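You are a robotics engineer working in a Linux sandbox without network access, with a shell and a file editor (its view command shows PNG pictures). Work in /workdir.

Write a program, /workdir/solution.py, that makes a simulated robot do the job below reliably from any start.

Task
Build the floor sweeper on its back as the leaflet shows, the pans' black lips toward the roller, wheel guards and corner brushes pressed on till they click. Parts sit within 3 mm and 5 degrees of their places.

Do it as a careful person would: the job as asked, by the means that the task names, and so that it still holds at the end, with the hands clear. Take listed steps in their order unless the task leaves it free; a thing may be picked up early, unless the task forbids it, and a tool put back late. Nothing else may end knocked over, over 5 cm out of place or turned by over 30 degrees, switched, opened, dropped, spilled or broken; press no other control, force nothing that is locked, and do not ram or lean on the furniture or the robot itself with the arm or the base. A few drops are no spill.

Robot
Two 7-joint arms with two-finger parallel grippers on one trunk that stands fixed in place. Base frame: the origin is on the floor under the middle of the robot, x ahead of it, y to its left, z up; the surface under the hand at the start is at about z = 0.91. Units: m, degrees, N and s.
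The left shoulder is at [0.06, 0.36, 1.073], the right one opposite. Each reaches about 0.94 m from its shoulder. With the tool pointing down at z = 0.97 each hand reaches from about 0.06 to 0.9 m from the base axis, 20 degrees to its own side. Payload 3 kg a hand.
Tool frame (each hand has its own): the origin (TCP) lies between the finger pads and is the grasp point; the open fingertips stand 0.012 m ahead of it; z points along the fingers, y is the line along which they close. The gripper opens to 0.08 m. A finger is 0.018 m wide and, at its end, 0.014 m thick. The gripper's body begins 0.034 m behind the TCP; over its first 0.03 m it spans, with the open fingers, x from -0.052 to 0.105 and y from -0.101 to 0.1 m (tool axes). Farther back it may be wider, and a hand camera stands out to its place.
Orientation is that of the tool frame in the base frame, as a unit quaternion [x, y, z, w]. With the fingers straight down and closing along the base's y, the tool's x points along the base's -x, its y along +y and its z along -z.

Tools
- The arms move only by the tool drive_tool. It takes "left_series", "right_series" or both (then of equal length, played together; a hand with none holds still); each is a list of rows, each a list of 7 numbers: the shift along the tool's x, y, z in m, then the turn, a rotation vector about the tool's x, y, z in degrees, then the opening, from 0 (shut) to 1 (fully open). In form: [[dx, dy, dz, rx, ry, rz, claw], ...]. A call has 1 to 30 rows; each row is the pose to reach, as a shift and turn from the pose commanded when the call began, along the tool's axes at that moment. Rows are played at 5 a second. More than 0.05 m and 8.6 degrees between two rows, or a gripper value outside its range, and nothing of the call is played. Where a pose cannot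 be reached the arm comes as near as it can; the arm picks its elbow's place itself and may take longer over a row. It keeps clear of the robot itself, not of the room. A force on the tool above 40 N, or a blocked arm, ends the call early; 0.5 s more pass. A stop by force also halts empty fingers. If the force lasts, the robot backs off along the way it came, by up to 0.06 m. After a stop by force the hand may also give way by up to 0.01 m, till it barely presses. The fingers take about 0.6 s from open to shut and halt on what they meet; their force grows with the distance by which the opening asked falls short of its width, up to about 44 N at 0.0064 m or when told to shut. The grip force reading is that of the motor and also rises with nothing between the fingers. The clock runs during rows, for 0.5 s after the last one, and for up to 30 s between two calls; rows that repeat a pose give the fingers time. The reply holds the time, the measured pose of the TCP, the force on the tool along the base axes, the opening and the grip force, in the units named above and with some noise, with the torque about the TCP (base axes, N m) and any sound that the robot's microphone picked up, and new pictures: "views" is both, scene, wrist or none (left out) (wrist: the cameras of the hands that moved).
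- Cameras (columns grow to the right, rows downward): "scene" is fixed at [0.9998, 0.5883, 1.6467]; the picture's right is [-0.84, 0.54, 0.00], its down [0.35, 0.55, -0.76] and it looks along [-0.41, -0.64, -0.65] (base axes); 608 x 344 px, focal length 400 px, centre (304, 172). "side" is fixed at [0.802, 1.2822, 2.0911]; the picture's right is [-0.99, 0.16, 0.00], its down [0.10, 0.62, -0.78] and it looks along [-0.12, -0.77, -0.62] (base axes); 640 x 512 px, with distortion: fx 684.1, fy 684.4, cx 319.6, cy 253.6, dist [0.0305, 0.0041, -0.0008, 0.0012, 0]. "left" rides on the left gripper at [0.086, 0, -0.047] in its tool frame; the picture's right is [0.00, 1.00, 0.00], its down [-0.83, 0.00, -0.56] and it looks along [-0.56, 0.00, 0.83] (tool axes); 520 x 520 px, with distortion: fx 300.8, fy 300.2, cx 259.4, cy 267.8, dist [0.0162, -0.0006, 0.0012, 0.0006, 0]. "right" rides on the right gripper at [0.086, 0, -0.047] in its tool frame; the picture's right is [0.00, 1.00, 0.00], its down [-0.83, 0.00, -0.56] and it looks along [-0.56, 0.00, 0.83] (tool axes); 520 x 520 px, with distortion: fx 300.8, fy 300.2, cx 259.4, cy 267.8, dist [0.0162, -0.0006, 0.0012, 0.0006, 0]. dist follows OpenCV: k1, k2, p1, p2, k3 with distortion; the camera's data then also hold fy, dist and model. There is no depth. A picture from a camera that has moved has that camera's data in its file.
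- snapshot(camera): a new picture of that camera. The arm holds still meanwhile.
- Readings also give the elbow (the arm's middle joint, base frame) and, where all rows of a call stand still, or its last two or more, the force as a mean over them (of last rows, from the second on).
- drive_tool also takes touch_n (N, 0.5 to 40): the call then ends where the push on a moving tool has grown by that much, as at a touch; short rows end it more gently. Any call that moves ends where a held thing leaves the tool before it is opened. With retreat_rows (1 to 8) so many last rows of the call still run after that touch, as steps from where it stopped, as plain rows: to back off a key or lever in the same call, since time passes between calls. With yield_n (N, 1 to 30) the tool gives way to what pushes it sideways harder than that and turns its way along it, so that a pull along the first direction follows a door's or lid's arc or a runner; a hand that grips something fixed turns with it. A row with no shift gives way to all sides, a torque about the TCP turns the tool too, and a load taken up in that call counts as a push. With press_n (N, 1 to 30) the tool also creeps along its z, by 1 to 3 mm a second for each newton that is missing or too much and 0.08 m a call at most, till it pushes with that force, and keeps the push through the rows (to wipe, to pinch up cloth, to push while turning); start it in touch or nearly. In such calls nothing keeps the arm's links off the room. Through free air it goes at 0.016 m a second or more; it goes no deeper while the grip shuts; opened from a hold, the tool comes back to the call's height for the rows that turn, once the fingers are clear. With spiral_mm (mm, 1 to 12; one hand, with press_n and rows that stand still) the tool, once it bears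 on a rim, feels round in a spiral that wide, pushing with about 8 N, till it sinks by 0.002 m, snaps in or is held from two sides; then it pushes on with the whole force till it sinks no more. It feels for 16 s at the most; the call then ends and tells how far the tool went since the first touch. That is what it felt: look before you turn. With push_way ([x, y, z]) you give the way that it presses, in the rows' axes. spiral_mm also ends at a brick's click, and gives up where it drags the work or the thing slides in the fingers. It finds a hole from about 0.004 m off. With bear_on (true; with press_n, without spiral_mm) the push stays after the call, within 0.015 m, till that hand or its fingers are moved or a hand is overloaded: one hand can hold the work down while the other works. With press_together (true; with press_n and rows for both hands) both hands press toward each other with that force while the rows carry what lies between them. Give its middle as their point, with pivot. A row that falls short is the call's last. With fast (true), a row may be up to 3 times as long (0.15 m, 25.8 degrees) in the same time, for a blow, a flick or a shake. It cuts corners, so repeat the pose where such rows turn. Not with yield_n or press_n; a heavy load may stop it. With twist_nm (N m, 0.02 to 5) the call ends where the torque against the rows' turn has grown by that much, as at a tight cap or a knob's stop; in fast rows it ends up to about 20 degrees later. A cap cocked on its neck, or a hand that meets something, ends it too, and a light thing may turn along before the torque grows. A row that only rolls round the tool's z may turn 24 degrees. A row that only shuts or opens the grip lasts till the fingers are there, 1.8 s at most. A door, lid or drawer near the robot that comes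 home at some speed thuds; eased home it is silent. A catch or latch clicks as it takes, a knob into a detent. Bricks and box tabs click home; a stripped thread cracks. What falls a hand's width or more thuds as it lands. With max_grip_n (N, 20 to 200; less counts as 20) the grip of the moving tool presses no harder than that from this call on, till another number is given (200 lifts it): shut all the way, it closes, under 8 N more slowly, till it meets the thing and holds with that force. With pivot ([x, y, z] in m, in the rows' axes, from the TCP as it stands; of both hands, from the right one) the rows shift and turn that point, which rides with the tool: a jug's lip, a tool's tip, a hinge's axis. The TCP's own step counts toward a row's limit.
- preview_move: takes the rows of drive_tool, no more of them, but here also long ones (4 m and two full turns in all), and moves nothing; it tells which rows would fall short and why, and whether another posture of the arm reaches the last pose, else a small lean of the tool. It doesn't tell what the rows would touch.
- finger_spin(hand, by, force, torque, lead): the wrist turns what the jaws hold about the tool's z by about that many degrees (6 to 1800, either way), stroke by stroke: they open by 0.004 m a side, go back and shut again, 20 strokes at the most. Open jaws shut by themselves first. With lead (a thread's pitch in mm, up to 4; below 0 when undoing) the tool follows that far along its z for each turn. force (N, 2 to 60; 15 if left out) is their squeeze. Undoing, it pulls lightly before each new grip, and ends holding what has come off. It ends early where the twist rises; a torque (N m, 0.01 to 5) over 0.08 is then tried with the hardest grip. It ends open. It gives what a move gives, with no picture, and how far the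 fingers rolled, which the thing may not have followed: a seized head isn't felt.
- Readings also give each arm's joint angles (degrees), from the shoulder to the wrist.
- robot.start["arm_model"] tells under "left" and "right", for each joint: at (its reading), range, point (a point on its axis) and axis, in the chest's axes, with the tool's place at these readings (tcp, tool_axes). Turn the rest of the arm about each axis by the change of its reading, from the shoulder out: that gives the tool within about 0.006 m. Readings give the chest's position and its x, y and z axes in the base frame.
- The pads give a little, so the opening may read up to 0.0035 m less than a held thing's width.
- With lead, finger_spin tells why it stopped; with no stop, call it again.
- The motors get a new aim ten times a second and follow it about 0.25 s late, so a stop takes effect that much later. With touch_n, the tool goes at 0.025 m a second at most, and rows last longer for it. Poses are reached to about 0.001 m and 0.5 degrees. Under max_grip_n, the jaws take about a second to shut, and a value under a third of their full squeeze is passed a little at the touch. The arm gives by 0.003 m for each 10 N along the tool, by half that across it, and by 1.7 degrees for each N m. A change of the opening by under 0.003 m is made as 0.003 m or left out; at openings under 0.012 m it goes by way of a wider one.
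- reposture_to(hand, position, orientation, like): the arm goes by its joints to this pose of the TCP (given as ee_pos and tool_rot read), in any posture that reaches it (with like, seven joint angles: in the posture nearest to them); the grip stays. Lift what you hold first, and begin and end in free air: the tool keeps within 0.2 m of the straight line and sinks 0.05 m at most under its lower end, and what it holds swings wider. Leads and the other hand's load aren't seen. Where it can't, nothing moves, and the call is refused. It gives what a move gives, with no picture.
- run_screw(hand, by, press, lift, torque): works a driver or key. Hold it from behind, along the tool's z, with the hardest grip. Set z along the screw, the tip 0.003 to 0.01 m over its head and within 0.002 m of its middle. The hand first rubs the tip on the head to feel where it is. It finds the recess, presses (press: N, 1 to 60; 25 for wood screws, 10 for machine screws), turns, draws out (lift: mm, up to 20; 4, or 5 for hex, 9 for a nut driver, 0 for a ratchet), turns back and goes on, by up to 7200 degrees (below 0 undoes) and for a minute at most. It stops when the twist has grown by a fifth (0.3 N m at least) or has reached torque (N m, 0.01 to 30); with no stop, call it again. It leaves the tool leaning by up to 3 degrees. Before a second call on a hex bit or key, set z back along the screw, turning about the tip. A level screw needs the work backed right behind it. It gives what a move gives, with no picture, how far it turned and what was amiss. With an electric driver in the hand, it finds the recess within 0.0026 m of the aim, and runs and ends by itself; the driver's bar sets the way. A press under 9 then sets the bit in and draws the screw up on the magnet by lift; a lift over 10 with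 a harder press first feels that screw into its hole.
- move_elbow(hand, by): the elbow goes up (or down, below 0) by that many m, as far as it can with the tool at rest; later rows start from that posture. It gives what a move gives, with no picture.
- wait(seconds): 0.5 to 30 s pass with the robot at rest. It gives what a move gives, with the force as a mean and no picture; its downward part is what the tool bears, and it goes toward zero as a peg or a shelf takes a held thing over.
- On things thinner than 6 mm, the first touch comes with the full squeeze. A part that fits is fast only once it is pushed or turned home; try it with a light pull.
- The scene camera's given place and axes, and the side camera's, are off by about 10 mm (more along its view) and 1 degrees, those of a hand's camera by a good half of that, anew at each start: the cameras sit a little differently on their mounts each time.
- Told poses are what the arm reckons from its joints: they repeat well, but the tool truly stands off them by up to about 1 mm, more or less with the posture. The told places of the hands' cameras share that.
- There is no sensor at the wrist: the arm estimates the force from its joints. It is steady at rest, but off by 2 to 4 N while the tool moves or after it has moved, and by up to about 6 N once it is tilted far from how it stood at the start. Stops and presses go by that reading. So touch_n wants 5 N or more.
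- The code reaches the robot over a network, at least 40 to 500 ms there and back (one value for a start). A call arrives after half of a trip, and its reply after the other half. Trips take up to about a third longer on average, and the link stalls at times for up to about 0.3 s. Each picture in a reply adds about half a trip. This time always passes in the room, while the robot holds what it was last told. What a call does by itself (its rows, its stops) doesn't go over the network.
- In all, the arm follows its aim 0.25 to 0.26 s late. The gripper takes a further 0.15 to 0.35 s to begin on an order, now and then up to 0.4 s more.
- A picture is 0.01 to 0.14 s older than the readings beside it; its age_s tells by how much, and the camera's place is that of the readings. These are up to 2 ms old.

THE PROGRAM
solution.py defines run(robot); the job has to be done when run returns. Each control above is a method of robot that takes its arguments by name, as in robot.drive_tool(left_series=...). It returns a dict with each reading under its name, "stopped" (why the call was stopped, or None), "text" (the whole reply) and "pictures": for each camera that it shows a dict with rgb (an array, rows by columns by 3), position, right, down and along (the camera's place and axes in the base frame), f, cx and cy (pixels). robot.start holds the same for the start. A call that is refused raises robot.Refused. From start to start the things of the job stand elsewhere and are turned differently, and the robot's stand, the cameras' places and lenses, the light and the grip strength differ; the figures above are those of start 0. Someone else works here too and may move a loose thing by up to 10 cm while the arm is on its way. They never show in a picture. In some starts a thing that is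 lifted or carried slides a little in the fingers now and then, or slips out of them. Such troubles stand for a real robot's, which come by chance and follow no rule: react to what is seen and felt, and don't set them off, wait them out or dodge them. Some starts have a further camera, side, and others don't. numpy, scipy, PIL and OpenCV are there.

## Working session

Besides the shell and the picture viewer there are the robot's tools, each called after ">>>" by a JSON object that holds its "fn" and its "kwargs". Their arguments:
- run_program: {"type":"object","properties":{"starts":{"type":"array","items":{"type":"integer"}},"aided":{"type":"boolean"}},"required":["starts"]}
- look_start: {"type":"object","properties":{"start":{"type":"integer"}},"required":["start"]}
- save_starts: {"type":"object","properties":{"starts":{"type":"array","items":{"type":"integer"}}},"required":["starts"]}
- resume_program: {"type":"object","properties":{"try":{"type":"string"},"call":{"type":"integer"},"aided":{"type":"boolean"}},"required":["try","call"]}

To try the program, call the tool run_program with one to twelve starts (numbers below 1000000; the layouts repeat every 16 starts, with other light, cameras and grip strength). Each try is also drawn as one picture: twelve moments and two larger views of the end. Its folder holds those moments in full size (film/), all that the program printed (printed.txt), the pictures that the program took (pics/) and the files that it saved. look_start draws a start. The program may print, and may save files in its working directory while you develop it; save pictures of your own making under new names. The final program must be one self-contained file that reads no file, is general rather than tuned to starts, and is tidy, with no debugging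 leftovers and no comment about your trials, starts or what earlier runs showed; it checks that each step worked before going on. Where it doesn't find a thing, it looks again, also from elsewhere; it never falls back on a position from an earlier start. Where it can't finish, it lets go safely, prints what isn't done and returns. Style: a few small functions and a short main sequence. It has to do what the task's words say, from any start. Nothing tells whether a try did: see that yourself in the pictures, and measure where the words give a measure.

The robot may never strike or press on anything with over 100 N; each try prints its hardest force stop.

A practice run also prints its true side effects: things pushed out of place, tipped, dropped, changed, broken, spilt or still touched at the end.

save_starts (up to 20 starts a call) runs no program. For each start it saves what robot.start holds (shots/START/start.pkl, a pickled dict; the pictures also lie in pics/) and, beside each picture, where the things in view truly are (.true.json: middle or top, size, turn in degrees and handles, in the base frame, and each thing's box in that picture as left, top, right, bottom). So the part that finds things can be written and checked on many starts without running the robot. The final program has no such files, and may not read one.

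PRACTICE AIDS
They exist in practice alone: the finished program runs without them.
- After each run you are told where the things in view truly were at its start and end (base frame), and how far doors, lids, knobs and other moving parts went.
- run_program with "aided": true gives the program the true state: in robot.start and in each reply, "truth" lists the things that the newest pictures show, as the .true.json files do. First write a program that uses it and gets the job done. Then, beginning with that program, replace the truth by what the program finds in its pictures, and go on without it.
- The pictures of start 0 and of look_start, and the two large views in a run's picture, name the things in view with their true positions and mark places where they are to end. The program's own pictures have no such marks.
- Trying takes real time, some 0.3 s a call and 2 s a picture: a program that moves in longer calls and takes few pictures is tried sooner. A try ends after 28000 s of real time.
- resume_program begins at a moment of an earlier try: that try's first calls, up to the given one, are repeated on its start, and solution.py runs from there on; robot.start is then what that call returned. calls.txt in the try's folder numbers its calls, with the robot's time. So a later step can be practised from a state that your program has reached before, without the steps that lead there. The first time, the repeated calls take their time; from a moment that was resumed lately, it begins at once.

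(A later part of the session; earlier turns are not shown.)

```bash
cd /workdir && cat src/e_plan.py src/f_bench.py
```

```text
# ---------------------------------------------------------------- the parts and how to hold them

class Trouble(Exception):
    """A step went wrong in a way that calls for a new look and a new try."""


@dataclass(eq=False)
class Thing:
    """Something on the counter; seat is its pose in the housing's frame once it is built in."""
    kind: str
    pose: np.ndarray
    seat: np.ndarray = None
    clicked: bool = False
    fell: bool = False
    tried: list = field(default_factory=list)  # the arms that have gone for it, with the tool's pose


class Relief:
    """How high things stand on the counter round the housing, on a millimetre grid."""

    def __init__(self, housing, things):
        self.to_grid = shift(0.75, 0.5) @ turn(z=-heading(housing[:3, 0])) @ shift(*-at(housing)[:2], -COUNTER_Z)
        heights = np.zeros((1100, 1500), np.float32)
        for solids, pose in things:
            for solid in solids:
                cells = np.clip(moved(self.to_grid @ pose, solid.corners)[:, 1::-1] / MM, 0, np.subtract(heights.shape, 1))
                area = tuple(slice(int(low), int(high) + 1) for low, high in zip(cells.min(0), cells.max(0)))
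                y, x = np.mgrid[area] * MM
                heights[area] = np.maximum(heights[area], solid.top(self.to_grid @ pose, x, y))
        self.swollen = [cv2.dilate(heights, cv2.getStructuringElement(cv2.MORPH_ELLIPSE, (n, n))) for n in (3, 11)]

    def room(self, pose, points):
        """How far points at a pose are above everything, if that were 1 mm wider, and if it were 5 mm wider."""
        x, y, z = moved(self.to_grid @ pose, points).T
        rows, columns = np.clip(y / MM + 0.5, 0, 1099).astype(int), np.clip(x / MM + 0.5, 0, 1499).astype(int)
        return [(z - heights[rows, columns]).min() for heights in self.swollen]

    def rest(self, spots, points):
        """For spots on the counter, how high a body with these points round its middle comes to rest over each."""
        cells = (moved(self.to_grid, spots)[:, None, :2] + (points @ self.to_grid[:3, :3].T)[:, :2]) / MM
        return (sample(self.swollen[0], cells) - points[:, 2]).max(1)


def seats(xs, ys, z, yaw=0):
    return [shift(x * MM, y * MM, z * MM) @ turn(z=yaw) for x in xs for y in ys]


def up_to(limit, step):
    return np.arange(-limit, limit + step / 2, step)


ENDS = (turn(z=0), turn(z=180))


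@dataclass
class Kind:
    """How a kind of part is held and where it goes; in mm and degrees in its own frame."""
    seats: list  # its places in the housing's frame
    depth: float  # how far above its seat it can first meet the housing
    perch: float  # how far above its seat it stays at the least if it has missed the way in
    ends: tuple  # two points of it that tell whether it is down
    width: float  # what the fingers close on, along its y
    tips: float  # how low the fingertips may go
    twins: tuple = ENDS  # turns that leave it looking the same
    offsets: tuple = (0,)  # places along its x where it may be held
    leans: tuple = (0,)  # turns of the tool about its y
    rolls: tuple = (0,)  # turns of the tool about its x, which the closing fingers make it follow
    clicks: bool = False


LONG = ((-85, 0, 0), (85, 0, 0))
KINDS = {
    "comb": Kind(seats([0], [0], 4), 36, 3.5, LONG, 11.5, 1.5, ENDS, up_to(80, 10), up_to(40, 5), up_to(12, 2)),
    "roller": Kind(seats([0], [0], 34.5), 10, 7.5, LONG, 41.5, -8, ENDS, up_to(60, 15), up_to(40, 5), up_to(42, 1)),
    "pan": Kind(seats([0], [58.5], 4) + seats([0], [-58.5], 4, 180), 36, 5, LONG, 7.5, 37.5,
                ENDS[:1], up_to(10, 10), up_to(30, 5), up_to(6, 3)),
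    "wheel": Kind(seats([-105.5, 105.5], [58, -58], 32, 90), 15, 6.5, ((0, -17, 0), (0, 17, 0)), 14, 10,
                  tuple(end @ turn(y=a) for end in ENDS for a in up_to(30, 15))),
    "guard": Kind(seats([-105.5, 105.5], [0], 40), 16, 6.5, ((0, -40, 0), (0, 40, 0)), 32.5, 5.5, leans=up_to(20, 10), clicks=True),
    "brush": Kind(seats([-105, 105], [115, -115], 32), 9, 6.5, ((0, 0, 0), (0, 0, 0)), 35, 8.5,
                  tuple(turn(z=a) for a in range(0, 360, 15)), leans=up_to(30, 10), clicks=True),
}
LEDGES = seats([-105.5, 105.5], [30, -30], 40)  # where the comb can lie across the walls for a new grip
SPARE = 7 * MM
HOVER = 55 * MM

# Fingers that close on a part askew, or off its middle, move it on the counter: by so many degrees and mm.
Nudge = namedtuple("Nudge", "skew rake")
NO_NUDGE = Nudge(0, 0)
NUDGES = [[NO_NUDGE], [Nudge(0, rake) for rake in (22, -22)], [Nudge(skew, 0) for skew in (15, -15)],
          [Nudge(skew, rake) for skew in (10, -10) for rake in (0, 12, -12)], [Nudge(skew, 0) for skew in (20, -20)]]

# A plan takes a part as if it were turned by twin, with the tool at grasp in that frame, to a target in the
# housing's frame, or with none to a free spot. With a nudge, it only moves the part to where it can be taken so.
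Plan = namedtuple("Plan", "cost arm part width twin grasp target nudge", defaults=[None] * 6 + [NO_NUDGE])
NO_PLAN = Plan(np.inf)


def opening_for(width, nudge=NO_NUDGE):
    return round((width + abs(nudge.skew) / 2 + 2 * abs(nudge.rake)) * MM + SPARE, 3)


def gap(kind, pose, other):
    """How far the ends of a part at one pose are from its ends at another, as two vectors."""
    ends = np.array(KINDS[kind].ends) * MM
    return min((moved(pose, ends) - moved(other, way) for way in (ends, ends[::-1])), key=np.linalg.norm)


def about(point, rotation):
    return shift(*point) @ rotation @ shift(*-np.array(point))


@functools.cache
def grasps(kind):
    """The ways to hold a part, as (cost, the tool's pose in the part's frame), the plainest first."""
    spec, ways = KINDS[kind], []
    for offset, lean, end, higher in itertools.product(spec.offsets, spec.leans, ENDS, (0, 1.5, 3, 4.5)):
        pose = turn(y=lean) @ end @ DOWN
        height = spec.tips + higher - moved(pose, [(-9, 0, 12), (9, 0, 12)])[:, 2].min()
        ways.append((abs(offset) / 20 + abs(lean) / 10 + higher ** 2 / 6, shift(offset * MM, 0, height * MM) @ pose))
    return sorted(ways, key=first)


@functools.cache
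def ways_round(kind, offset, nudge):
    """The turns of a part that the fingers may take it as having, and their costs."""
    spec, is_round = KINDS[kind], kind == "roller"
    point = (offset, 0, 0 if is_round else (spec.tips + 4) * MM)
    push = shift(y=nudge.rake * MM) @ turn(z=nudge.skew)
    turns = [twin @ about(point, push @ turn(x=roll)) for twin in spec.twins for roll in spec.rolls]
    return np.array(turns), np.tile(np.abs(spec.rolls) / (20 if is_round else 4), len(spec.twins))


def hazard(pose, jaws, relief):
    """How near the hand comes to things at a pose and on its way there; infinite if it would meet them."""
    hand, wide_hand = np.min([relief.room(pose @ shift(z=-back), HAND_SKIN) for back in (0, 0.02, HOVER)], axis=0)
    tips, wide_tips = relief.room(pose, jaws) if hand > 0.7 * MM else (0, 0)
    return 8 * MM / hand + (wide_hand < 0) + 0.5 * (wide_tips < 0) if tips > 0.7 * MM else np.inf


def easiest(arm, poses, costs, limit, jaws, relief):
    """Of some poses with their costs, the least awkward one that stays under a limit, as (cost, index)."""
    distance, twist = arm.wrist(poses)
    costs = costs + (twist / 150) ** 2 + 3 * (1 + poses[:, 2, 2]) + ramp(distance, 0.7, 0.72)
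    costs += 3 * ~arm.reaches(shift(z=HOVER) @ poses)
    costs[~(arm.reaches(poses) & arm.reaches(poses @ shift(z=-0.01)))] = np.inf
    best = np.inf, 0
    for index in np.argsort(costs):
        if costs[index] >= min(best[0], limit):
            break
        best = min(best, (costs[index] + hazard(poses[index], jaws, relief), index))
    return best


def staleness(part, arm, poses):
    """A cost for tool poses that are like those with which an arm has gone for a part before."""
    return 1.5 * sum(abs(poses - pose).max((1, 2)) < 0.3 for hand, pose in part.tried if hand is arm)


def plan(bench, part, targets, relief, nudge=NO_NUDGE):
    """The best arm and grasp to take a part from where it lies to one of the targets."""
    best, width = NO_PLAN, KINDS[part.kind].width
    jaws = jaws_skin(opening_for(width, nudge))
    places = np.array([target @ twin for target in targets for twin in KINDS[part.kind].twins])
    for (cost, grasp), arm in itertools.product(grasps(part.kind), bench.arms):
        turns, costs = ways_round(part.kind, grasp[0, 3], nudge)
        cost += 0.7 * (arm is not bench.active)
        if cost < best.cost:
            poses = part.pose @ turns @ grasp
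            cost, take = easiest(arm, poses, cost + costs + staleness(part, arm, poses), best.cost, jaws, relief)
        if cost < best.cost:
            cost, place = easiest(arm, bench.housing.pose @ places @ grasp, cost, best.cost, jaws, relief)
        if cost < best.cost:
            best = Plan(cost, arm, part, width, turns[take], grasp, places[place], nudge)
    return best


def free_seats(bench, kind):
    taken = [part.seat for part in bench.all(kind) if part.seat is not None]
    return [seat for seat in KINDS[kind].seats if all(apart(seat, other) > 0.01 for other in taken)]


def plan_fitting(bench, parts):
    """The best move for one of some like parts: straight to a seat, else by way of a ledge or a nudge."""
    kind, reliefs = parts[0].kind, [(part, bench.relief(part)) for part in parts]
    ways = [[plan(bench, part, [seat], relief) for seat in free_seats(bench, kind)] for part, relief in reliefs]
    rows, columns = linear_sum_assignment([[min(way.cost, 100) for way in row] for row in ways])
    best = min((ways[row][column] for row, column in zip(rows, columns)), key=first)
    for (part, relief), nudges in itertools.product(reliefs, NUDGES):
        if best is NO_PLAN:
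            targets = LEDGES if kind == "comb" else free_seats(bench, kind)
            best = min((plan(bench, part, targets, relief, nudge) for nudge in nudges
                        if opening_for(KINDS[kind].width, nudge) <= OPEN), key=first, default=NO_PLAN)
    return best


# ---------------------------------------------------------------- the bench

CRUISE = 74 * MM
CEILING = COUNTER_Z + 0.18


def raised(arm, pose, body=None):
    """The pose, lifted until the hand and its load pass over all parts."""
    lowest = moved(pose, arm.body() if body is None else body)[:, 2].min()
    return arm.drawn_to(shift(z=max(COUNTER_Z + CRUISE - lowest, 0)) @ pose)


class Bench:
    """What is known of the counter, and the arms that work at it."""

    def __init__(self, robot):
        self.robot = robot
        self.arms = [Arm(robot, side) for side in ("left", "right")]
        self.active = None
        self.housing = Thing("housing", None)
        self.things = [self.housing]
        self.astray = []  # parts that have to be found anew, with their last known poses

    def all(self, kind):
        return [thing for thing in self.things if thing.kind == kind]

    def solids(self, *but):
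        return [(SHAPES[thing.kind], thing.pose) for thing in self.things if thing not in but]

    def relief(self, *but):
        return Relief(self.housing.pose, self.solids(*but, *(arm.load for arm in self.arms)))

    def set_housing(self, pose):
        self.housing.pose = pose
        for thing in self.things:
            if thing.seat is not None:
                thing.pose = pose @ thing.seat

    def mislay(self, part):
        if part in self.things and part.seat is None:
            self.things.remove(part)
            self.astray.insert(0, part)

    def by_turn(self):
        return sorted(self.arms, key=lambda arm: arm is not self.active)

    def use(self, arm):
        """Makes room for an arm by parking the other."""
        if self.active not in (None, arm):
            self.travel(self.active, self.active.parked())
        self.active = arm

    def route(self, arm, goal):
        """Poses that rise, pass over the parts and clear of tall things, and come down at the goal."""
        body, relief, frame = arm.body(), self.relief(), self.housing.pose

        def drawn_in(pose, x=None):
            u, v, w = moved(inverse(frame), at(pose))
            return shift(*moved(frame, (u if x is None else x, min(v, -0.03), w)) - at(pose)) @ pose

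        start, end, routes = raised(arm, arm.aim), raised(arm, goal), []
        straight, pace = arm.path(start, end), 0.012 if arm.load else 0.04
        bowed = arm.drawn_to(straight[len(straight) // 2], 0.32)
        for stops in ([], [bowed], [drawn_in(start)], [drawn_in(end)], [drawn_in(start), drawn_in(end)],
                      [drawn_in(start, 0)], [drawn_in(end, 0)], [drawn_in(start, 0), drawn_in(end, 0)]):
            poses = np.array([raised(arm, pose, body) for pose in arm.path(start, *stops, end, pace=pace)])
            room = min(min(relief.room(pose, body)[1] for pose in poses), 10 * MM)
            cramped = (arm.wrist(poses)[0] < min(0.29, arm.wrist(start)[0], arm.wrist(end)[0]) - MM).sum()
            routes.append((room - 10 * MM * (~arm.reaches(poses)).sum() - 0.3 * MM * cramped, list(poses)))
            if routes[-1][0] >= 10 * MM:
                break
        return arm.path(arm.aim, start) + max(routes, key=first)[1] + arm.path(end, goal)

    def travel(self, arm, goal):
        stopped = arm.play(self.route(arm, goal))
        if stopped == FELL_SHORT or not stopped and arm.is_wound():
            note("stuck", inverse(goal) @ arm.pose, arm.reply["text"])
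            arm.play(self.route(arm, arm.tucked(heading(at(arm.pose) - arm.shoulder))))
            arm.raise_elbow()
            stopped = arm.play(self.route(arm, goal))
        if stopped:
            note("stuck", inverse(goal) @ arm.pose, arm.reply["text"])
            raise Trouble(f"the {arm.side} arm was stopped on its way: {stopped}")

    def vantage(self, arm, target, turns, pitches, height=0.17):
        """The first free pose from which a hand's camera sees the target, or None."""
        relief, toward = self.relief(), heading(target - arm.shoulder)
        for pitch, yaw in itertools.product(pitches, turns):
            pose = stance((0, 0, 0), toward + yaw, (0, -pitch, 0))
            eye, sight = moved(pose, at(arm.mount)), moved(pose, (-0.45, 0, 0.89))
            pose = shift(*target - eye + sight * (COUNTER_Z + height + eye[2] - target[2]) / sight[2]) @ pose
            if arm.reaches(pose) and relief.room(pose, arm.body())[1] > 0.03:
                return pose
        return None

    def inspect(self, arm, target, turns=(0, 40, -40), pitches=(-20, -10, 0, 10, 20, 30), height=0.17):
        """A list with a view of the target, which is empty if the arm cannot get one."""
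        pose = self.vantage(arm, target, turns, pitches, height)
        if pose is None:
            return []
        self.use(arm)
        self.travel(arm, pose)
        return [arm.look()]


# ---------------------------------------------------------------- the first look round

def glimpse_housing(bench):
    """The housing's rough place from the fixed cameras, with its y away from the robot."""
    picture = bench.robot.snapshot(camera="scene")["pictures"]["scene"]
    pose = search([View(picture, camera_pose(picture))], MARKS["housing"], shift(0.55, 0, COUNTER_Z), (0.6, 0.9),
                  range(0, 180, 5), 1, 8 * MM)[0][1]
    return pose if pose[:2, 1] @ at(pose)[:2] > 0 else pose @ turn(z=180)


def solve_mount(arm, views, fits, housing):
    """The camera's mount and the housing's pose that agree best with fits from several sides, and the errors."""
    corners = np.array([(x, y, 0.04) for x in (-0.1, 0.1) for y in (-0.1, 0.1)])
    seen = [moved(inverse(view.camera) @ found.pose, corners) for view, found in zip(views, fits)]

    def poses(x):
        return arm.told_mount @ from_steps(x[:6]), housing @ shift(*x[6:8]) @ turn(z=x[8])

    def errors(x):
        mount, pose = poses(x)
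        return np.array([moved(v.tool @ mount, points) - moved(pose, corners) for v, points in zip(views, seen)]) / MM

    x = least_squares(lambda x: np.r_[errors(x).ravel(), x[:3] / 0.01, x[3:6]], np.zeros(9), loss="cauchy",
                      x_scale=[MM] * 3 + [0.1] * 3 + [MM] * 2 + [0.1]).x
    return *poses(x), np.sqrt((errors(x) ** 2).mean((1, 2)))


def calibrate(bench, arm):
    """Measures how a hand's camera sits, from views of the housing. Returns them, or none if they disagree."""
    views, shape, housing = [], SHAPES["housing"], bench.housing.pose
    for yaw, pitch in ((0, -15), (0, 15), (-60, -10), (-110, -10), (30, 10), (70, -25), (110, -10), (150, -10)):
        target = moved(housing, (0, 0, 0.03))
        yaw += heading(housing[:3, 1]) - heading(target - arm.shoulder)
        views += bench.inspect(arm, target, [yaw], [pitch], 0.175)
        if len(views) == 1:
            housing = search(views, MARKS["housing"], housing, (0.3, 0.3), up_to(15, 3), 1, 4 * MM)[0][1]
    if len(views) < 3:
        return []
    guesses = [search([view], MARKS["housing"], housing, (0.22, 0.22), up_to(8, 2), 1, 4 * MM)[0][1] for view in views]
    fits = [fit([v], shape, guess, (10, 10, 10, 1.5, 1.5, 3), windows=(20, 14, 10, 6, 3, 2)) for v, guess in zip(views, guesses)]
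    for _ in range(2):
        good = [k for k in range(len(fits)) if fits[k].score > 0.75 * max(found.score for found in fits)]
        arm.mount, housing, errors = solve_mount(arm, [views[k] for k in good], [fits[k] for k in good], housing)
        views = [arm.view(view.picture) for view in views]
        fits = [fit([view], shape, housing, (3, 3, 3, 1, 1, 1), windows=(8, 5, 3, 2)) for view in views]
    note("calibrated", arm, housing, errors, fits)
    if len(errors) < 3 or np.median(errors) > 1 or np.median([found.score for found in fits]) < 0.6:
        return []
    bench.set_housing(housing)
    return views


# Where a thing's own frame lies from the frame of its marks, and the step between the turns that are tried.
RESTS = {"roller": [shift(z=21 * MM)], "pan": [end @ shift(y=25 * MM) for end in ENDS]}
YAW_STEPS = {"comb": 3, "pan": 3, "rack": 4, "cradle": 4, "guard": 5, "roller": 6, "brush": 180}
HOLDERS = {"rack": [("wheel", place) for place in seats((-114, -38, 38, 114), [0], 32)], "cradle": [("roller", shift(z=30 * MM))]}
FLAT = (5, 5, 0.4, 0.3, 0.3, 4)
SNUG = (2, 2, 1, 0.5, 0.5, 1.5)
NEARBY = grid(x=up_to(12, 1.5), y=up_to(12, 1.5), yaw=up_to(6, 1.5))
CLOSE = grid(x=up_to(3, 1), y=up_to(3, 1))


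def doubt_of(kind, doubt):
    """A doubt without the turn that leaves a round part as it is."""
    axis = {"roller": 3, "wheel": 4, "brush": 5}.get(kind)
    return [0.01 if k == axis else value for k, value in enumerate(doubt)]


def shown(view, kind, pose):
    """The share of a thing at a pose that lies in a view, clear of the fingers."""
    pixels, inside = view.project(moved(pose, np.vstack([solid.corners for solid in SHAPES[kind]])))
    return np.mean(inside * sample(view.clear, pixels[None])[0])


def worth(view, kind, pose):
    """How well a view shows a thing at a pose: whole, from above and from near."""
    return shown(view, kind, pose) ** 3 * unit(at(pose) - at(view.camera))[2] ** 2 / apart(view.camera, pose)


def measure(views, kind, guess, doubt, others, trials=NEARBY):
    """Fits a thing in the two views that show it best. Returns the better pose with their mean score."""
    worths = np.array([worth(view, kind, guess) for view in views])
    fits = [hunt(views[k], SHAPES[kind], guess, guess @ trials, doubt_of(kind, doubt), others, 1)
            for k in np.argsort(-worths)[:2] if worths[k] >= 0.5 * worths.max()]
    return max(fits, key=lambda found: found.score)._replace(score=np.mean([found.score for found in fits]))


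def is_there(kind, seen, margin=0.0):
    return seen.score > (0.35 if kind == "brush" else 0.5) + margin


def is_free(relief, kind, pose):
    """Whether nothing known stands where this thing is to be."""
    tops = np.vstack([(solid.corners + solid.middle) / 2 for solid in SHAPES[kind]])
    return relief.room(pose, tops)[0] > -2 * MM


def missing(bench, kind):
    return (len(KINDS[kind].seats) if kind in KINDS else 1) - len(bench.all(kind))


def discover(bench, views, kind):
    """Adds the missing things of a kind to the bench, as far as the views show them lying on the counter."""
    relief, found = bench.relief(), []
    for merit, place in search(views, MARKS[kind], bench.housing.pose @ shift(y=0.08), (0.55, 0.33),
                               range(-90, 90, YAW_STEPS[kind]), missing(bench, kind) + 4, 3 * MM):
        for guess in (place @ rest for rest in RESTS.get(kind, [np.eye(4)])):
            if merit > 0.1 and is_free(relief, kind, guess):
                loads = [(SHAPES[part], guess @ where) for part, where in HOLDERS.get(kind, [])]
                seen = measure(views, kind, guess, FLAT, bench.solids() + loads)
                found.append((merit * seen.score, seen))
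    note("discover", bench, kind, found)
    for merit, seen in sorted(found, key=first, reverse=True):
        if merit > 0.08 and is_there(kind, seen) and missing(bench, kind) and is_free(bench.relief(), kind, seen.pose):
            bench.things.append(Thing(kind, seen.pose))


def unpack(bench, views, holder):
    """Adds the parts that lie in a holder to the bench."""
    for kind, place in HOLDERS[holder.kind]:
        guess = holder.pose @ place
        if missing(bench, kind) and all(apart(guess, part.pose) > 0.02 for part in bench.all(kind)):
            seen = measure(views, kind, guess, SNUG, bench.solids(), CLOSE)
            note("discover", bench, kind, [(seen.score, seen)])
            if seen.score > 0.4:
                bench.things.append(Thing(kind, seen.pose))


def take_stock(bench, views):
    """Looks in the views for whatever is still missing."""
    for kind in (*HOLDERS, "guard", "pan", "comb", "brush", "roller"):
        if missing(bench, kind):
            discover(bench, views, kind)
        for holder in bench.all(kind) if kind in HOLDERS else []:
            unpack(bench, views, holder)


def look_over(bench, arm, turns):
    """Views of the counter round the housing, where this arm is the nearest."""
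    spots = [(-0.26, -0.1), (-0.26, 0.03), (-0.26, 0.16), (-0.03, 0.18), (0, -0.15),
             (0.2, -0.1), (0.34, -0.1), (0.34, 0.05), (0.33, 0.22), (0.18, 0.13)]
    targets = [moved(bench.housing.pose, (x, y, 0.02)) for x, y in spots]
    return [view for target in targets if arm is min(bench.arms, key=lambda a: np.linalg.norm(a.shoulder - target))
            for view in bench.inspect(arm, target, turns)]


def look_at_leaflet(bench, arm):
    """Finds the tall things behind the housing, from three views side by side."""
    frame, views = bench.housing.pose, []
    for x in (-0.06, 0.06, 0.18):
        poses = [stance(moved(frame, (x, y, 0.17)), heading(frame[:3, 1]), (0, -30, 0)) for y in (0, 0.05, -0.06, 0.1)]
        for pose in [pose for pose in poses if arm.reaches(pose)][:1]:
            bench.travel(arm, pose)
            views.append(arm.look())
    bench.things.append(Thing("leaflet", find_leaflet(views, frame)))
    merit, pose = search(views, MARKS["bottle"], frame @ shift(y=0.25), (0.55, 0.25), [0], 1, 5 * MM)[0]
    if merit > 0.4:
        bench.things.append(Thing("bottle", pose))
    return views


def survey(bench):
    """Calibrates the hands that reach the housing, and finds everything on the counter."""
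    for arm in bench.arms:
        arm.move(shift(z=min(CEILING - at(arm.pose)[2], 0)) @ arm.pose)
    bench.housing.pose = glimpse_housing(bench)
    bench.arms.sort(key=lambda arm: np.linalg.norm(arm.shoulder - at(bench.housing.pose)))
    bench.active, views = bench.arms[1], []
    bench.arms = [arm for arm in bench.arms if np.linalg.norm(arm.shoulder - at(bench.housing.pose)) < 0.85]
    for arm in bench.arms:
        views += calibrate(bench, arm)
        if not bench.all("leaflet"):
            views += look_at_leaflet(bench, arm)
        views += look_over(bench, arm, (0, 40, -40))
    note("views", bench, views)
    take_stock(bench, views)
```

```bash
cd /workdir && cat src/g_fallen.py; sed -n 1,230p src/h_work.py
```

```text
# ---------------------------------------------------------------- parts that have fallen

# How a fallen part can lie: its turns about the upright, its pitches, the sets of rolls between which it topples,
# and the roll from which it surely settles the right way up.
Tumble = namedtuple("Tumble", "yaws pitches rolls steady")
TUMBLES = {
    "comb": Tumble(up_to(42, 3), up_to(42, 3), [[-30, 0, 30], [90], [180], [270]], 40),
    "roller": Tumble(up_to(60, 4), up_to(32, 4), [[0]], 180),
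    "pan": Tumble(up_to(40, 4), up_to(32, 4), [up_to(30, 7.5), [80, 90, 100], [145, 160], [205, 220], [260, 270, 280]], 35),
    "wheel": Tumble(range(0, 360, 15), [0], [[0], [20, 30, 40], [50, 58, 66], [75, 85]], 0),
    "guard": Tumble(up_to(40, 4), up_to(40, 8), [up_to(20, 4)], 45),
    "brush": Tumble(range(0, 360, 15), [0], [[0, 12, 24], [65, 77, 90], [135, 150], [170]], 25),
}
ASKEW = (4, 4, 4, 6, 4, 4)


def points_of(kind):
    """Points on a part's edges, from its middle; and that middle."""
    points = np.vstack([rows for solid in SHAPES[kind] for rows in (solid.corners, solid.edges[:, :3])])
    middle = (points.min(0) + points.max(0)) / 2
    return points - middle, middle


def below(part):
    return moved(part.pose, points_of(part.kind)[1]) * (1, 1, 0) + (0, 0, COUNTER_Z)


def roll_of(pose):
    return heading((pose[2, 2], pose[2, 1]))


def is_level(pose):
    return pose[2, 2] > 0.9995


def is_toppled(part):
    return part.kind not in ("roller", "guard") and abs(roll_of(part.pose)) > 35


def resting(relief, kind, spots, turns):
    """For each spot on the counter, the pose in which a part lies lowest over it with one of these turns."""
    points, middle = points_of(kind)
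    points = (points - 2 * MM * np.sign(points))[::len(points) // 120 + 1]
    heights = np.array([relief.rest(spots, moved(pose, points)) for pose in turns])
    poses = turns[heights.argmin(0)]
    poses[:, :3, 3] = spots + np.outer(heights.min(0) + 2 * MM, (0, 0, 1))
    return poses @ shift(*-middle)


def likely_rests(views, relief, part, centre, rolls):
    """A few different poses round a spot, with these rolls, in which the views seem to show a part."""
    tumble, steps, found = TUMBLES[part.kind], grid(x=up_to(54, 3), y=up_to(54, 3))[:, :3, 3], []
    spots = centre + steps[np.linalg.norm(steps, axis=1) < 0.055]
    for yaw in heading(part.pose[:3, 0]) + np.array(tumble.yaws):
        turns = np.array([turn(z=yaw) @ turn(y=pitch) @ turn(x=roll) for pitch in tumble.pitches for roll in rolls])
        trials = resting(relief, part.kind, spots, turns)
        usual = shift(*centre + (0, 0, 0.03)) @ turns[len(turns) // 2] @ shift(*-points_of(part.kind)[1])
        merits = sum(rate(view, SHAPES[part.kind], usual, trials, count=80)[0] for view in views)
        found += [(merits[k], trials[k]) for k in np.argsort(-merits)[:30]]
    note("coarse", rolls, found)
    rests = []
    for _, pose in sorted(found, key=first, reverse=True):
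        if len(rests) < 6 and all(np.linalg.norm(gap(part.kind, pose, other), axis=1).max() > 0.009 for other in rests):
            rests.append(pose)
    return rests


def find_fallen(bench, views, part, centre):
    """The best fit of a part in a free seat, or in any way in which it could lie round a spot."""
    kind, relief, soft, fits = part.kind, bench.relief(), [copy.copy(view) for view in views], []
    for view in soft:
        view.image = blurred(view.image, 1.5)
    guesses = [pose for rolls in TUMBLES[kind].rolls for pose in likely_rests(soft, relief, part, centre, rolls)]
    for guess in guesses + [bench.housing.pose @ seat for seat in free_seats(bench, kind)]:
        pose, score = fit(views, SHAPES[kind], guess, doubt_of(kind, FLAT if is_level(guess) else ASKEW), bench.solids(), (8, 5, 3, 2))
        fits.append(Fit(pose, score * min(sum(shown(view, kind, pose) for view in views) / 2, 1)))
    note("fallen", bench, views, part, centre, fits)
    return max(fits, key=lambda found: found.score * (1 + 0.08 * found.pose[2, 2] + 0.05 * is_level(found.pose)))


def closings(part):
    """Directions in a fallen part's frame along which the fingers may close on it, and their costs."""
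    if KINDS[part.kind].ends is LONG:
        return [(across, 0) for across in np.eye(3)[1:]]
    axis = np.eye(3)[1 if part.kind == "wheel" else 2]
    return ([(turn(*axis * a)[:3, 0], abs(a) / 25) for a in up_to(50, 25)]
            + [(turn(z=a)[:3, 0] @ part.pose[:3, :3], 4) for a in range(0, 180, 30)])


def rescues(part):
    """Ways to hold a part as it lies, as (width, the tool's poses in its frame, their costs)."""
    (points, middle), is_long = points_of(part.kind), KINDS[part.kind].ends is LONG
    ways = np.array(list(itertools.product((0, 40, -40) if is_long else (0,), (0, 3, 6), up_to(30, 5), (0, 180))))
    for across, cost in closings(part):
        frame, along, width = shift(*middle), unit(np.cross(across, part.pose[2, :3])), np.ptp(points @ across) / MM
        frame[:3, :3] = np.column_stack([along, across, np.cross(along, across)])
        height = (points @ frame[:3, 2]).max() + 3 * MM if is_long else 0
        poses = np.array([frame @ shift(x * MM, 0, height + z * MM) @ turn(y=lean) @ turn(z=end) @ DOWN
                          for x, z, lean, end in ways])
        slant = abs(ways[:, 2]) / 10 if is_long else np.degrees(np.arccos(np.clip(-poses[:, 2, 2], -1, 1))) / 5
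        camera_under = poses[:, 2, 0] < -0.3
        if opening_for(width) <= OPEN:
            yield width, poses, cost + abs(ways[:, 0]) / 40 + ways[:, 1] / 4 + slant + 4 * camera_under


def plan_rescue(bench, part):
    """The best arm and grasp to take a part that cannot go to a seat from where it lies."""
    best, relief = NO_PLAN, bench.relief(part)
    for (width, holds, costs), arm in itertools.product(rescues(part), bench.arms):
        poses = part.pose @ holds
        costs = costs + staleness(part, arm, poses) + 0.7 * (arm is not bench.active)
        cost, index = easiest(arm, poses, costs, best.cost, jaws_skin(opening_for(width)), relief)
        if cost < best.cost:
            best = Plan(cost, arm, part, width, np.eye(4), holds[index])
    return best


def plan_release(bench, arm):
    """A pose for the held part over a free spot of the counter, as upright and as low as the hand allows."""
    part, relief, hand = arm.load, bench.relief(), np.vstack([HAND_SKIN, jaws_skin(round(arm.width, 3))])
    (points, middle), best = points_of(part.kind), (np.inf, arm.origin)
    rolls = [roll for roll in up_to(100, 10) if abs(roll) < 0.8 * abs(roll_of(arm.origin))] + [roll_of(arm.origin)]
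    ground = grid(x=up_to(points[:, 0].max() / MM + 10, 6), y=up_to(points[:, 1].max() / MM + 20, 6))[:, :3, 3]
    for place, yaw in itertools.product(bench.housing.pose @ grid(x=up_to(270, 30), y=range(-50, 220, 20)), range(0, 360, 30)):
        place = place @ turn(z=yaw)
        cost = np.linalg.norm(at(place) - below(part)) / 0.1 + min(-relief.room(place, ground)[1] / MM, 5)
        for left in rolls if cost < best[0] else ():
            pose = place @ turn(x=left) @ shift(*-middle)
            tool = pose @ inverse(arm.held)
            rise = shift(z=max(5 * MM - relief.room(tool, hand)[1], -relief.room(pose, points + middle)[0]))
            drop = moved(rise @ pose, points + middle)[:, 2].min() - COUNTER_Z
            total = cost + drop / (8 * MM) + (arm.wrist(rise @ tool)[1] / 100) ** 2
            total += (left / 40) ** 2 + 8 * ramp(abs(left) - TUMBLES[part.kind].steady, 0, 20)
            if total < best[0] and tool[2, 2] < -0.5 and arm.reaches(rise @ tool) and arm.reaches(raised(arm, rise @ tool)):
                best = total, rise @ pose
    return best[1]


# ---------------------------------------------------------------- keeping track of things

# Trials and doubts for a held part that has stayed, slid or pivoted in the fingers.
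SLIPS = [(grid(x=up_to(3, 1), y=up_to(1.5, 0.75)), (1.5, 1, 0.3, 0.2, 0.2, 0.4)),
         (grid(y=(-1, 0, 1), z=range(-18, 4)), (1, 0.7, 1, 0.2, 0.5, 0.4)),
         (grid(x=(-2, 0, 2), y=(-1, 0, 1), z=np.arange(-12, 5, 1.5), pitch=range(-14, 15)), (1, 0.7, 1, 0.2, 1, 0.4))]
ASTRAY = grid(x=up_to(8, 2), y=up_to(8, 2), z=range(0, 14, 2), pitch=up_to(6, 3))


def sight(bench, view, thing, doubt, trials=None):
    """Fits a thing where it is thought to be, and also from trial poses round there."""
    shape, doubt, others = SHAPES[thing.kind], doubt_of(thing.kind, doubt), bench.solids(thing)
    found = fit([view], shape, thing.pose, doubt, others) if trials is None else hunt(view, shape, thing.pose, trials, doubt, others)
    note("fit", view, thing.kind, thing.pose, found, others)
    return found


def relocate(bench, part, pose):
    """Notes a loose part's new pose; the roller takes its cradle along."""
    for cradle in bench.all("cradle") if part.kind == "roller" else []:
        if apart(cradle.pose, part.pose) < 0.035:
            cradle.pose = pose @ inverse(part.pose) @ cradle.pose
    part.pose = pose


def locate(bench, view, part):
    """Measures a loose part anew. Returns how far it is from where it was thought to be."""
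    askew = part.fell and not is_level(part.pose)
    found = sight(bench, view, part, *((SNUG, part.pose @ CLOSE) if askew else (FLAT, part.pose @ NEARBY)))
    distance = np.linalg.norm(gap(part.kind, found.pose, part.pose), axis=1).max()
    if not (found.score > 0.35 if distance < 4 * MM else is_there(part.kind, found, 0.1)):
        raise Trouble(f"the {part.kind} is not where it was")
    relocate(bench, part, found.pose)
    return distance


def follow_housing(bench, view):
    """Corrects the housing's pose by a close view. Returns whether it is about where it was."""
    found = sight(bench, view, bench.housing, FLAT)
    there = found.score > 0.35 and apart(found.pose, bench.housing.pose) < 5 * MM
    if there:
        bench.set_housing(found.pose)
    return there


def find_housing(bench):
    """Looks for the housing from above, wherever it may have been pushed. Returns the view."""
    known = bench.housing.pose
    for arm, turns in itertools.product(bench.by_turn(), ((0, 40, -40), (90, -90, 60, -60))):
        for view in bench.inspect(arm, moved(known, (0, 0, 0.03)), turns) if arm is bench.active or not bench.active.load else []:
            fits = []
            for guess in (known, search([view], MARKS["housing"], known, (0.3, 0.3), up_to(30, 2), 1, 4 * MM)[0][1]):
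                bench.set_housing(guess)
                fits.append(sight(bench, view, bench.housing, FLAT, guess @ NEARBY))
            found = max(fits, key=lambda found: found.score)
            there = found.score > (0.4 if apart(found.pose, known) < 4 * MM else 0.55)
            bench.set_housing(found.pose if there else known)
            if there:
                return view
    raise Trouble("the housing is not to be seen")


def along_pads(change):
    """As much of a change in the tool's frame as shut fingers allow."""
    return from_steps(to_steps(change) * (1, 0, 1, 0, 1, 0))


def check_hold(bench, arm, view):
    """Notes if the held part has slid or swung in the fingers."""
    part = arm.load
    if not arm.holds():
        raise Trouble(f"the {part.kind} is not between the fingers")
    if part.kind == "roller":  # from so near its bristles give no outline, so it is seated by touch
        return
    level = shift(*at(view.tool)) @ turn(z=heading(view.tool[:3, 1]) - 90)
    fits = [sight(bench, view, part, doubt, level @ moves @ inverse(level) @ part.pose)
            for moves, doubt in SLIPS[:3 if KINDS[part.kind].ends is LONG else 2]]
    rises = np.array([gap(part.kind, found.pose, part.pose)[:, 2] for found in fits]) / MM
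    surprises = 0.06 * ramp(abs(rises.mean(1)), 1, 2) + 0.2 * ramp(np.ptp(rises, axis=1), 3, 12)
    found, rise, _ = max(zip(fits, rises, surprises), key=lambda entry: entry[0].score - entry[2])
    if found.score > 0.4 and rise.min() < -1.5:
        note("SLID", inverse(part.pose) @ found.pose)
        arm.held = along_pads(inverse(view.tool) @ found.pose @ inverse(arm.held)) @ arm.held
        part.pose = view.tool @ arm.held


def is_home(bench, kind, pose, seat):
    """Whether a part that was seen at a pose is in a seat, as nearly as a picture tells."""
    x, y, z = abs(gap(kind, pose, bench.housing.pose @ seat) @ bench.housing.pose[:3, :3]).max(0) / MM
    return max(x, y) < 3.5 and z < 4 + 2 * KINDS[kind].clicks


def judge(bench, view, part):
    """Where a view shows a part that should be in its seat, and whether it is there."""
    found = sight(bench, view, part, SNUG)
    if found.score < 0.35 or KINDS[part.kind].ends is LONG:
        astray = sight(bench, view, part, (2, 2, 2, 1, 2, 2), part.pose @ ASTRAY)
        found = astray if astray.score > max(found.score + 0.15, 0.5) else found
    there = found.score > 0.3 and is_home(bench, part.kind, found.pose, part.seat)
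    note("seat", part.kind, round(float(found.score), 2), there)
    return found, there


def check_seat(bench, arm, part):
    """Looks whether a part that was let go is in its seat, from other sides if in doubt. If not, it is loose again."""
    fits = []
    for turns in (None, (0, 40, -40), (70, -70, 100, -100)):
        for view in [arm.look()] if turns is None else bench.inspect(arm, at(part.pose), turns):
            if not follow_housing(bench, view):
                find_housing(bench)
            found, there = judge(bench, view, part)
            if there:
                return
            fits.append(found)
    part.pose, part.seat = max(fits, key=lambda found: found.score).pose, None
    raise Trouble(f"the {part.kind} is not in its place")


# ---------------------------------------------------------------- taking and fitting parts

# Ways into a tight seat, one end first and then against that wall: x, y, z in mm and a tilt in degrees.
ENTRIES = {"comb": [(-3, 0, 47, 4), (-3, 0, 38, 4), (1.5, 0, 37, 4), (1.5, 0, 31, 0), (0, 0, 27, 0)],
           "roller": [(-2.5, 0, 18, 3), (-2.5, 0, 10, 3), (2.5, 0, 9, 3), (2.5, 0, 4, 0), (0, 0, 3, 0)],
           "pan": [(-3, -2, 47, 4), (-3, -2, 38, 4), (1.5, -2, 37, 4), (1.5, -2, 31, 0), (0, -2, 28, 0),
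                   (0, 1.3, 22, 0), (0, 1, 7, 0)]}


def hovering(arm, pose):
    return arm.drawn_to(pose @ shift(z=-HOVER))


def taking(way):
    """The tool's pose that takes the part where it now lies."""
    return way.part.pose @ way.twin @ way.grasp


def reach_for(bench, way):
    """Brings the open fingers round a part. Returns False, without that, if it now lies badly for the plan."""
    arm, part = way.arm, way.part
    bench.use(arm)
    for view in bench.inspect(arm, at(part.pose), (0, 40, -40, 80, -80)) if part.kind == "roller" else []:
        locate(bench, view, part)
    arm.opening = opening_for(way.width, way.nudge)
    bench.travel(arm, hovering(arm, taking(way)))
    for _ in range(3):
        distance = locate(bench, arm.look(), part)
        if not arm.reaches(taking(way)) or hazard(taking(way), jaws_skin(arm.opening), bench.relief(part)) == np.inf:
            return False
        arm.move(hovering(arm, taking(way)))
        if distance < 5 * MM:
            break
    stopped = arm.move(taking(way), pace=0.005, touch_n=8)
    note("reached", inverse(taking(way)) @ arm.pose, bool(stopped))
    if stopped and apart(arm.pose, taking(way)) > 2 * MM:
        arm.move(hovering(arm, taking(way)), pace=0.015)
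        raise Trouble(f"the hand did not get down to the {part.kind}: {stopped}")
    return True


def push_aside(bench, way):
    """Moves a part on the counter by closing the fingers gently on it."""
    arm, before = way.arm, way.part.pose
    arm.move(arm.aim, max_grip_n=40)
    arm.grip(0)
    arm.grip(opening_for(way.width))
    arm.move(hovering(arm, arm.aim), pace=0.015, max_grip_n=200)
    relocate(bench, way.part, shift(*at(before @ way.twin)[:2]) @ turn(z=way.nudge.skew) @ shift(*-at(before)[:2]) @ before)


def lift(bench, way):
    """Grips a part and lifts it clear."""
    arm, part, goal = way.arm, way.part, taking(way)
    arm.grip(0)
    note("gripped", part.kind, arm.width, arm.reply[arm.side + "_grip_force"], inverse(goal) @ arm.pose)
    arm.load, arm.span, arm.origin = part, way.width, goal @ inverse(way.grasp)
    arm.held = along_pads(inverse(arm.pose) @ goal) @ inverse(way.grasp)
    if not arm.holds():
        raise Trouble(f"the fingers missed the {part.kind}")
    free = arm.drawn_to(shift(z=0.015) @ goal)
    stopped = arm.play(arm.path(goal, free, pace=0.005) + arm.path(free, raised(arm, free), pace=0.015))
    if stopped:
        raise Trouble(f"lifting the {part.kind} was stopped: {stopped}")
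    check_hold(bench, arm, arm.look())


def lower(arm, target, entry=()):
    """Lowers the held part toward a target until it touches, in rows short enough to do so gently."""
    side = min((1, -1), key=lambda side: arm.wrist(target @ turn(y=4 * side) @ inverse(arm.held))[0])
    stops = [target @ shift(side * x * MM, y * MM, z * MM) @ turn(y=side * tilt) for x, y, z, tilt in entry]
    stops = stops or [shift(z=(KINDS[arm.load.kind].depth + 6) * MM) @ target]
    stops = [pose @ inverse(arm.held) for pose in (*stops, shift(z=-3 * MM) @ target)]
    above = arm.drawn_to(shift(z=max(at(arm.aim)[2] - at(stops[0])[2], 0)) @ stops[0])
    arm.move(above)
    arm.play(arm.path(above, stops[0], pace=0.005) + arm.path(*stops, pace=0.002), touch_n=7)
    note("down", inverse(target) @ arm.pose @ arm.held, arm.reply[arm.side + "_contact_force"], arm.reply[arm.side + "_torque"])


def insert(arm, target, entry):
    """Lowers the held part into a seat, feeling for the way in if it lands on a rim. Returns whether it is down."""
    def heights():
        return gap(arm.load.kind, arm.pose @ arm.held, target)[:, 2]

    spec, before = KINDS[arm.load.kind], np.inf
    lower(arm, target, entry)
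    while arm.holds() and (3 + 1.3 * spec.clicks) * MM < heights().max() < before - 2 * MM and np.ptp(heights()) < 7 * MM:
        before = heights().max()
        arm.press(8, spiral_mm=4)
        note("spiral", inverse(target) @ arm.pose @ arm.held, arm.width)
    return heights().max() < spec.perch * MM


def let_go(arm):
    arm.load = None
    arm.grip(opening_for(arm.span))
    arm.move(hovering(arm, arm.aim), pace=0.015)


def carry(bench, way):
    """Brings the held part over its target, and measures it and the housing once more."""
    arm = way.arm
    for again in (True, False):
        bench.travel(arm, raised(arm, bench.housing.pose @ way.target @ inverse(arm.held)))
        view = arm.look()
        check_hold(bench, arm, view)
        if follow_housing(bench, view):
            break
        if again:
            find_housing(bench)
```

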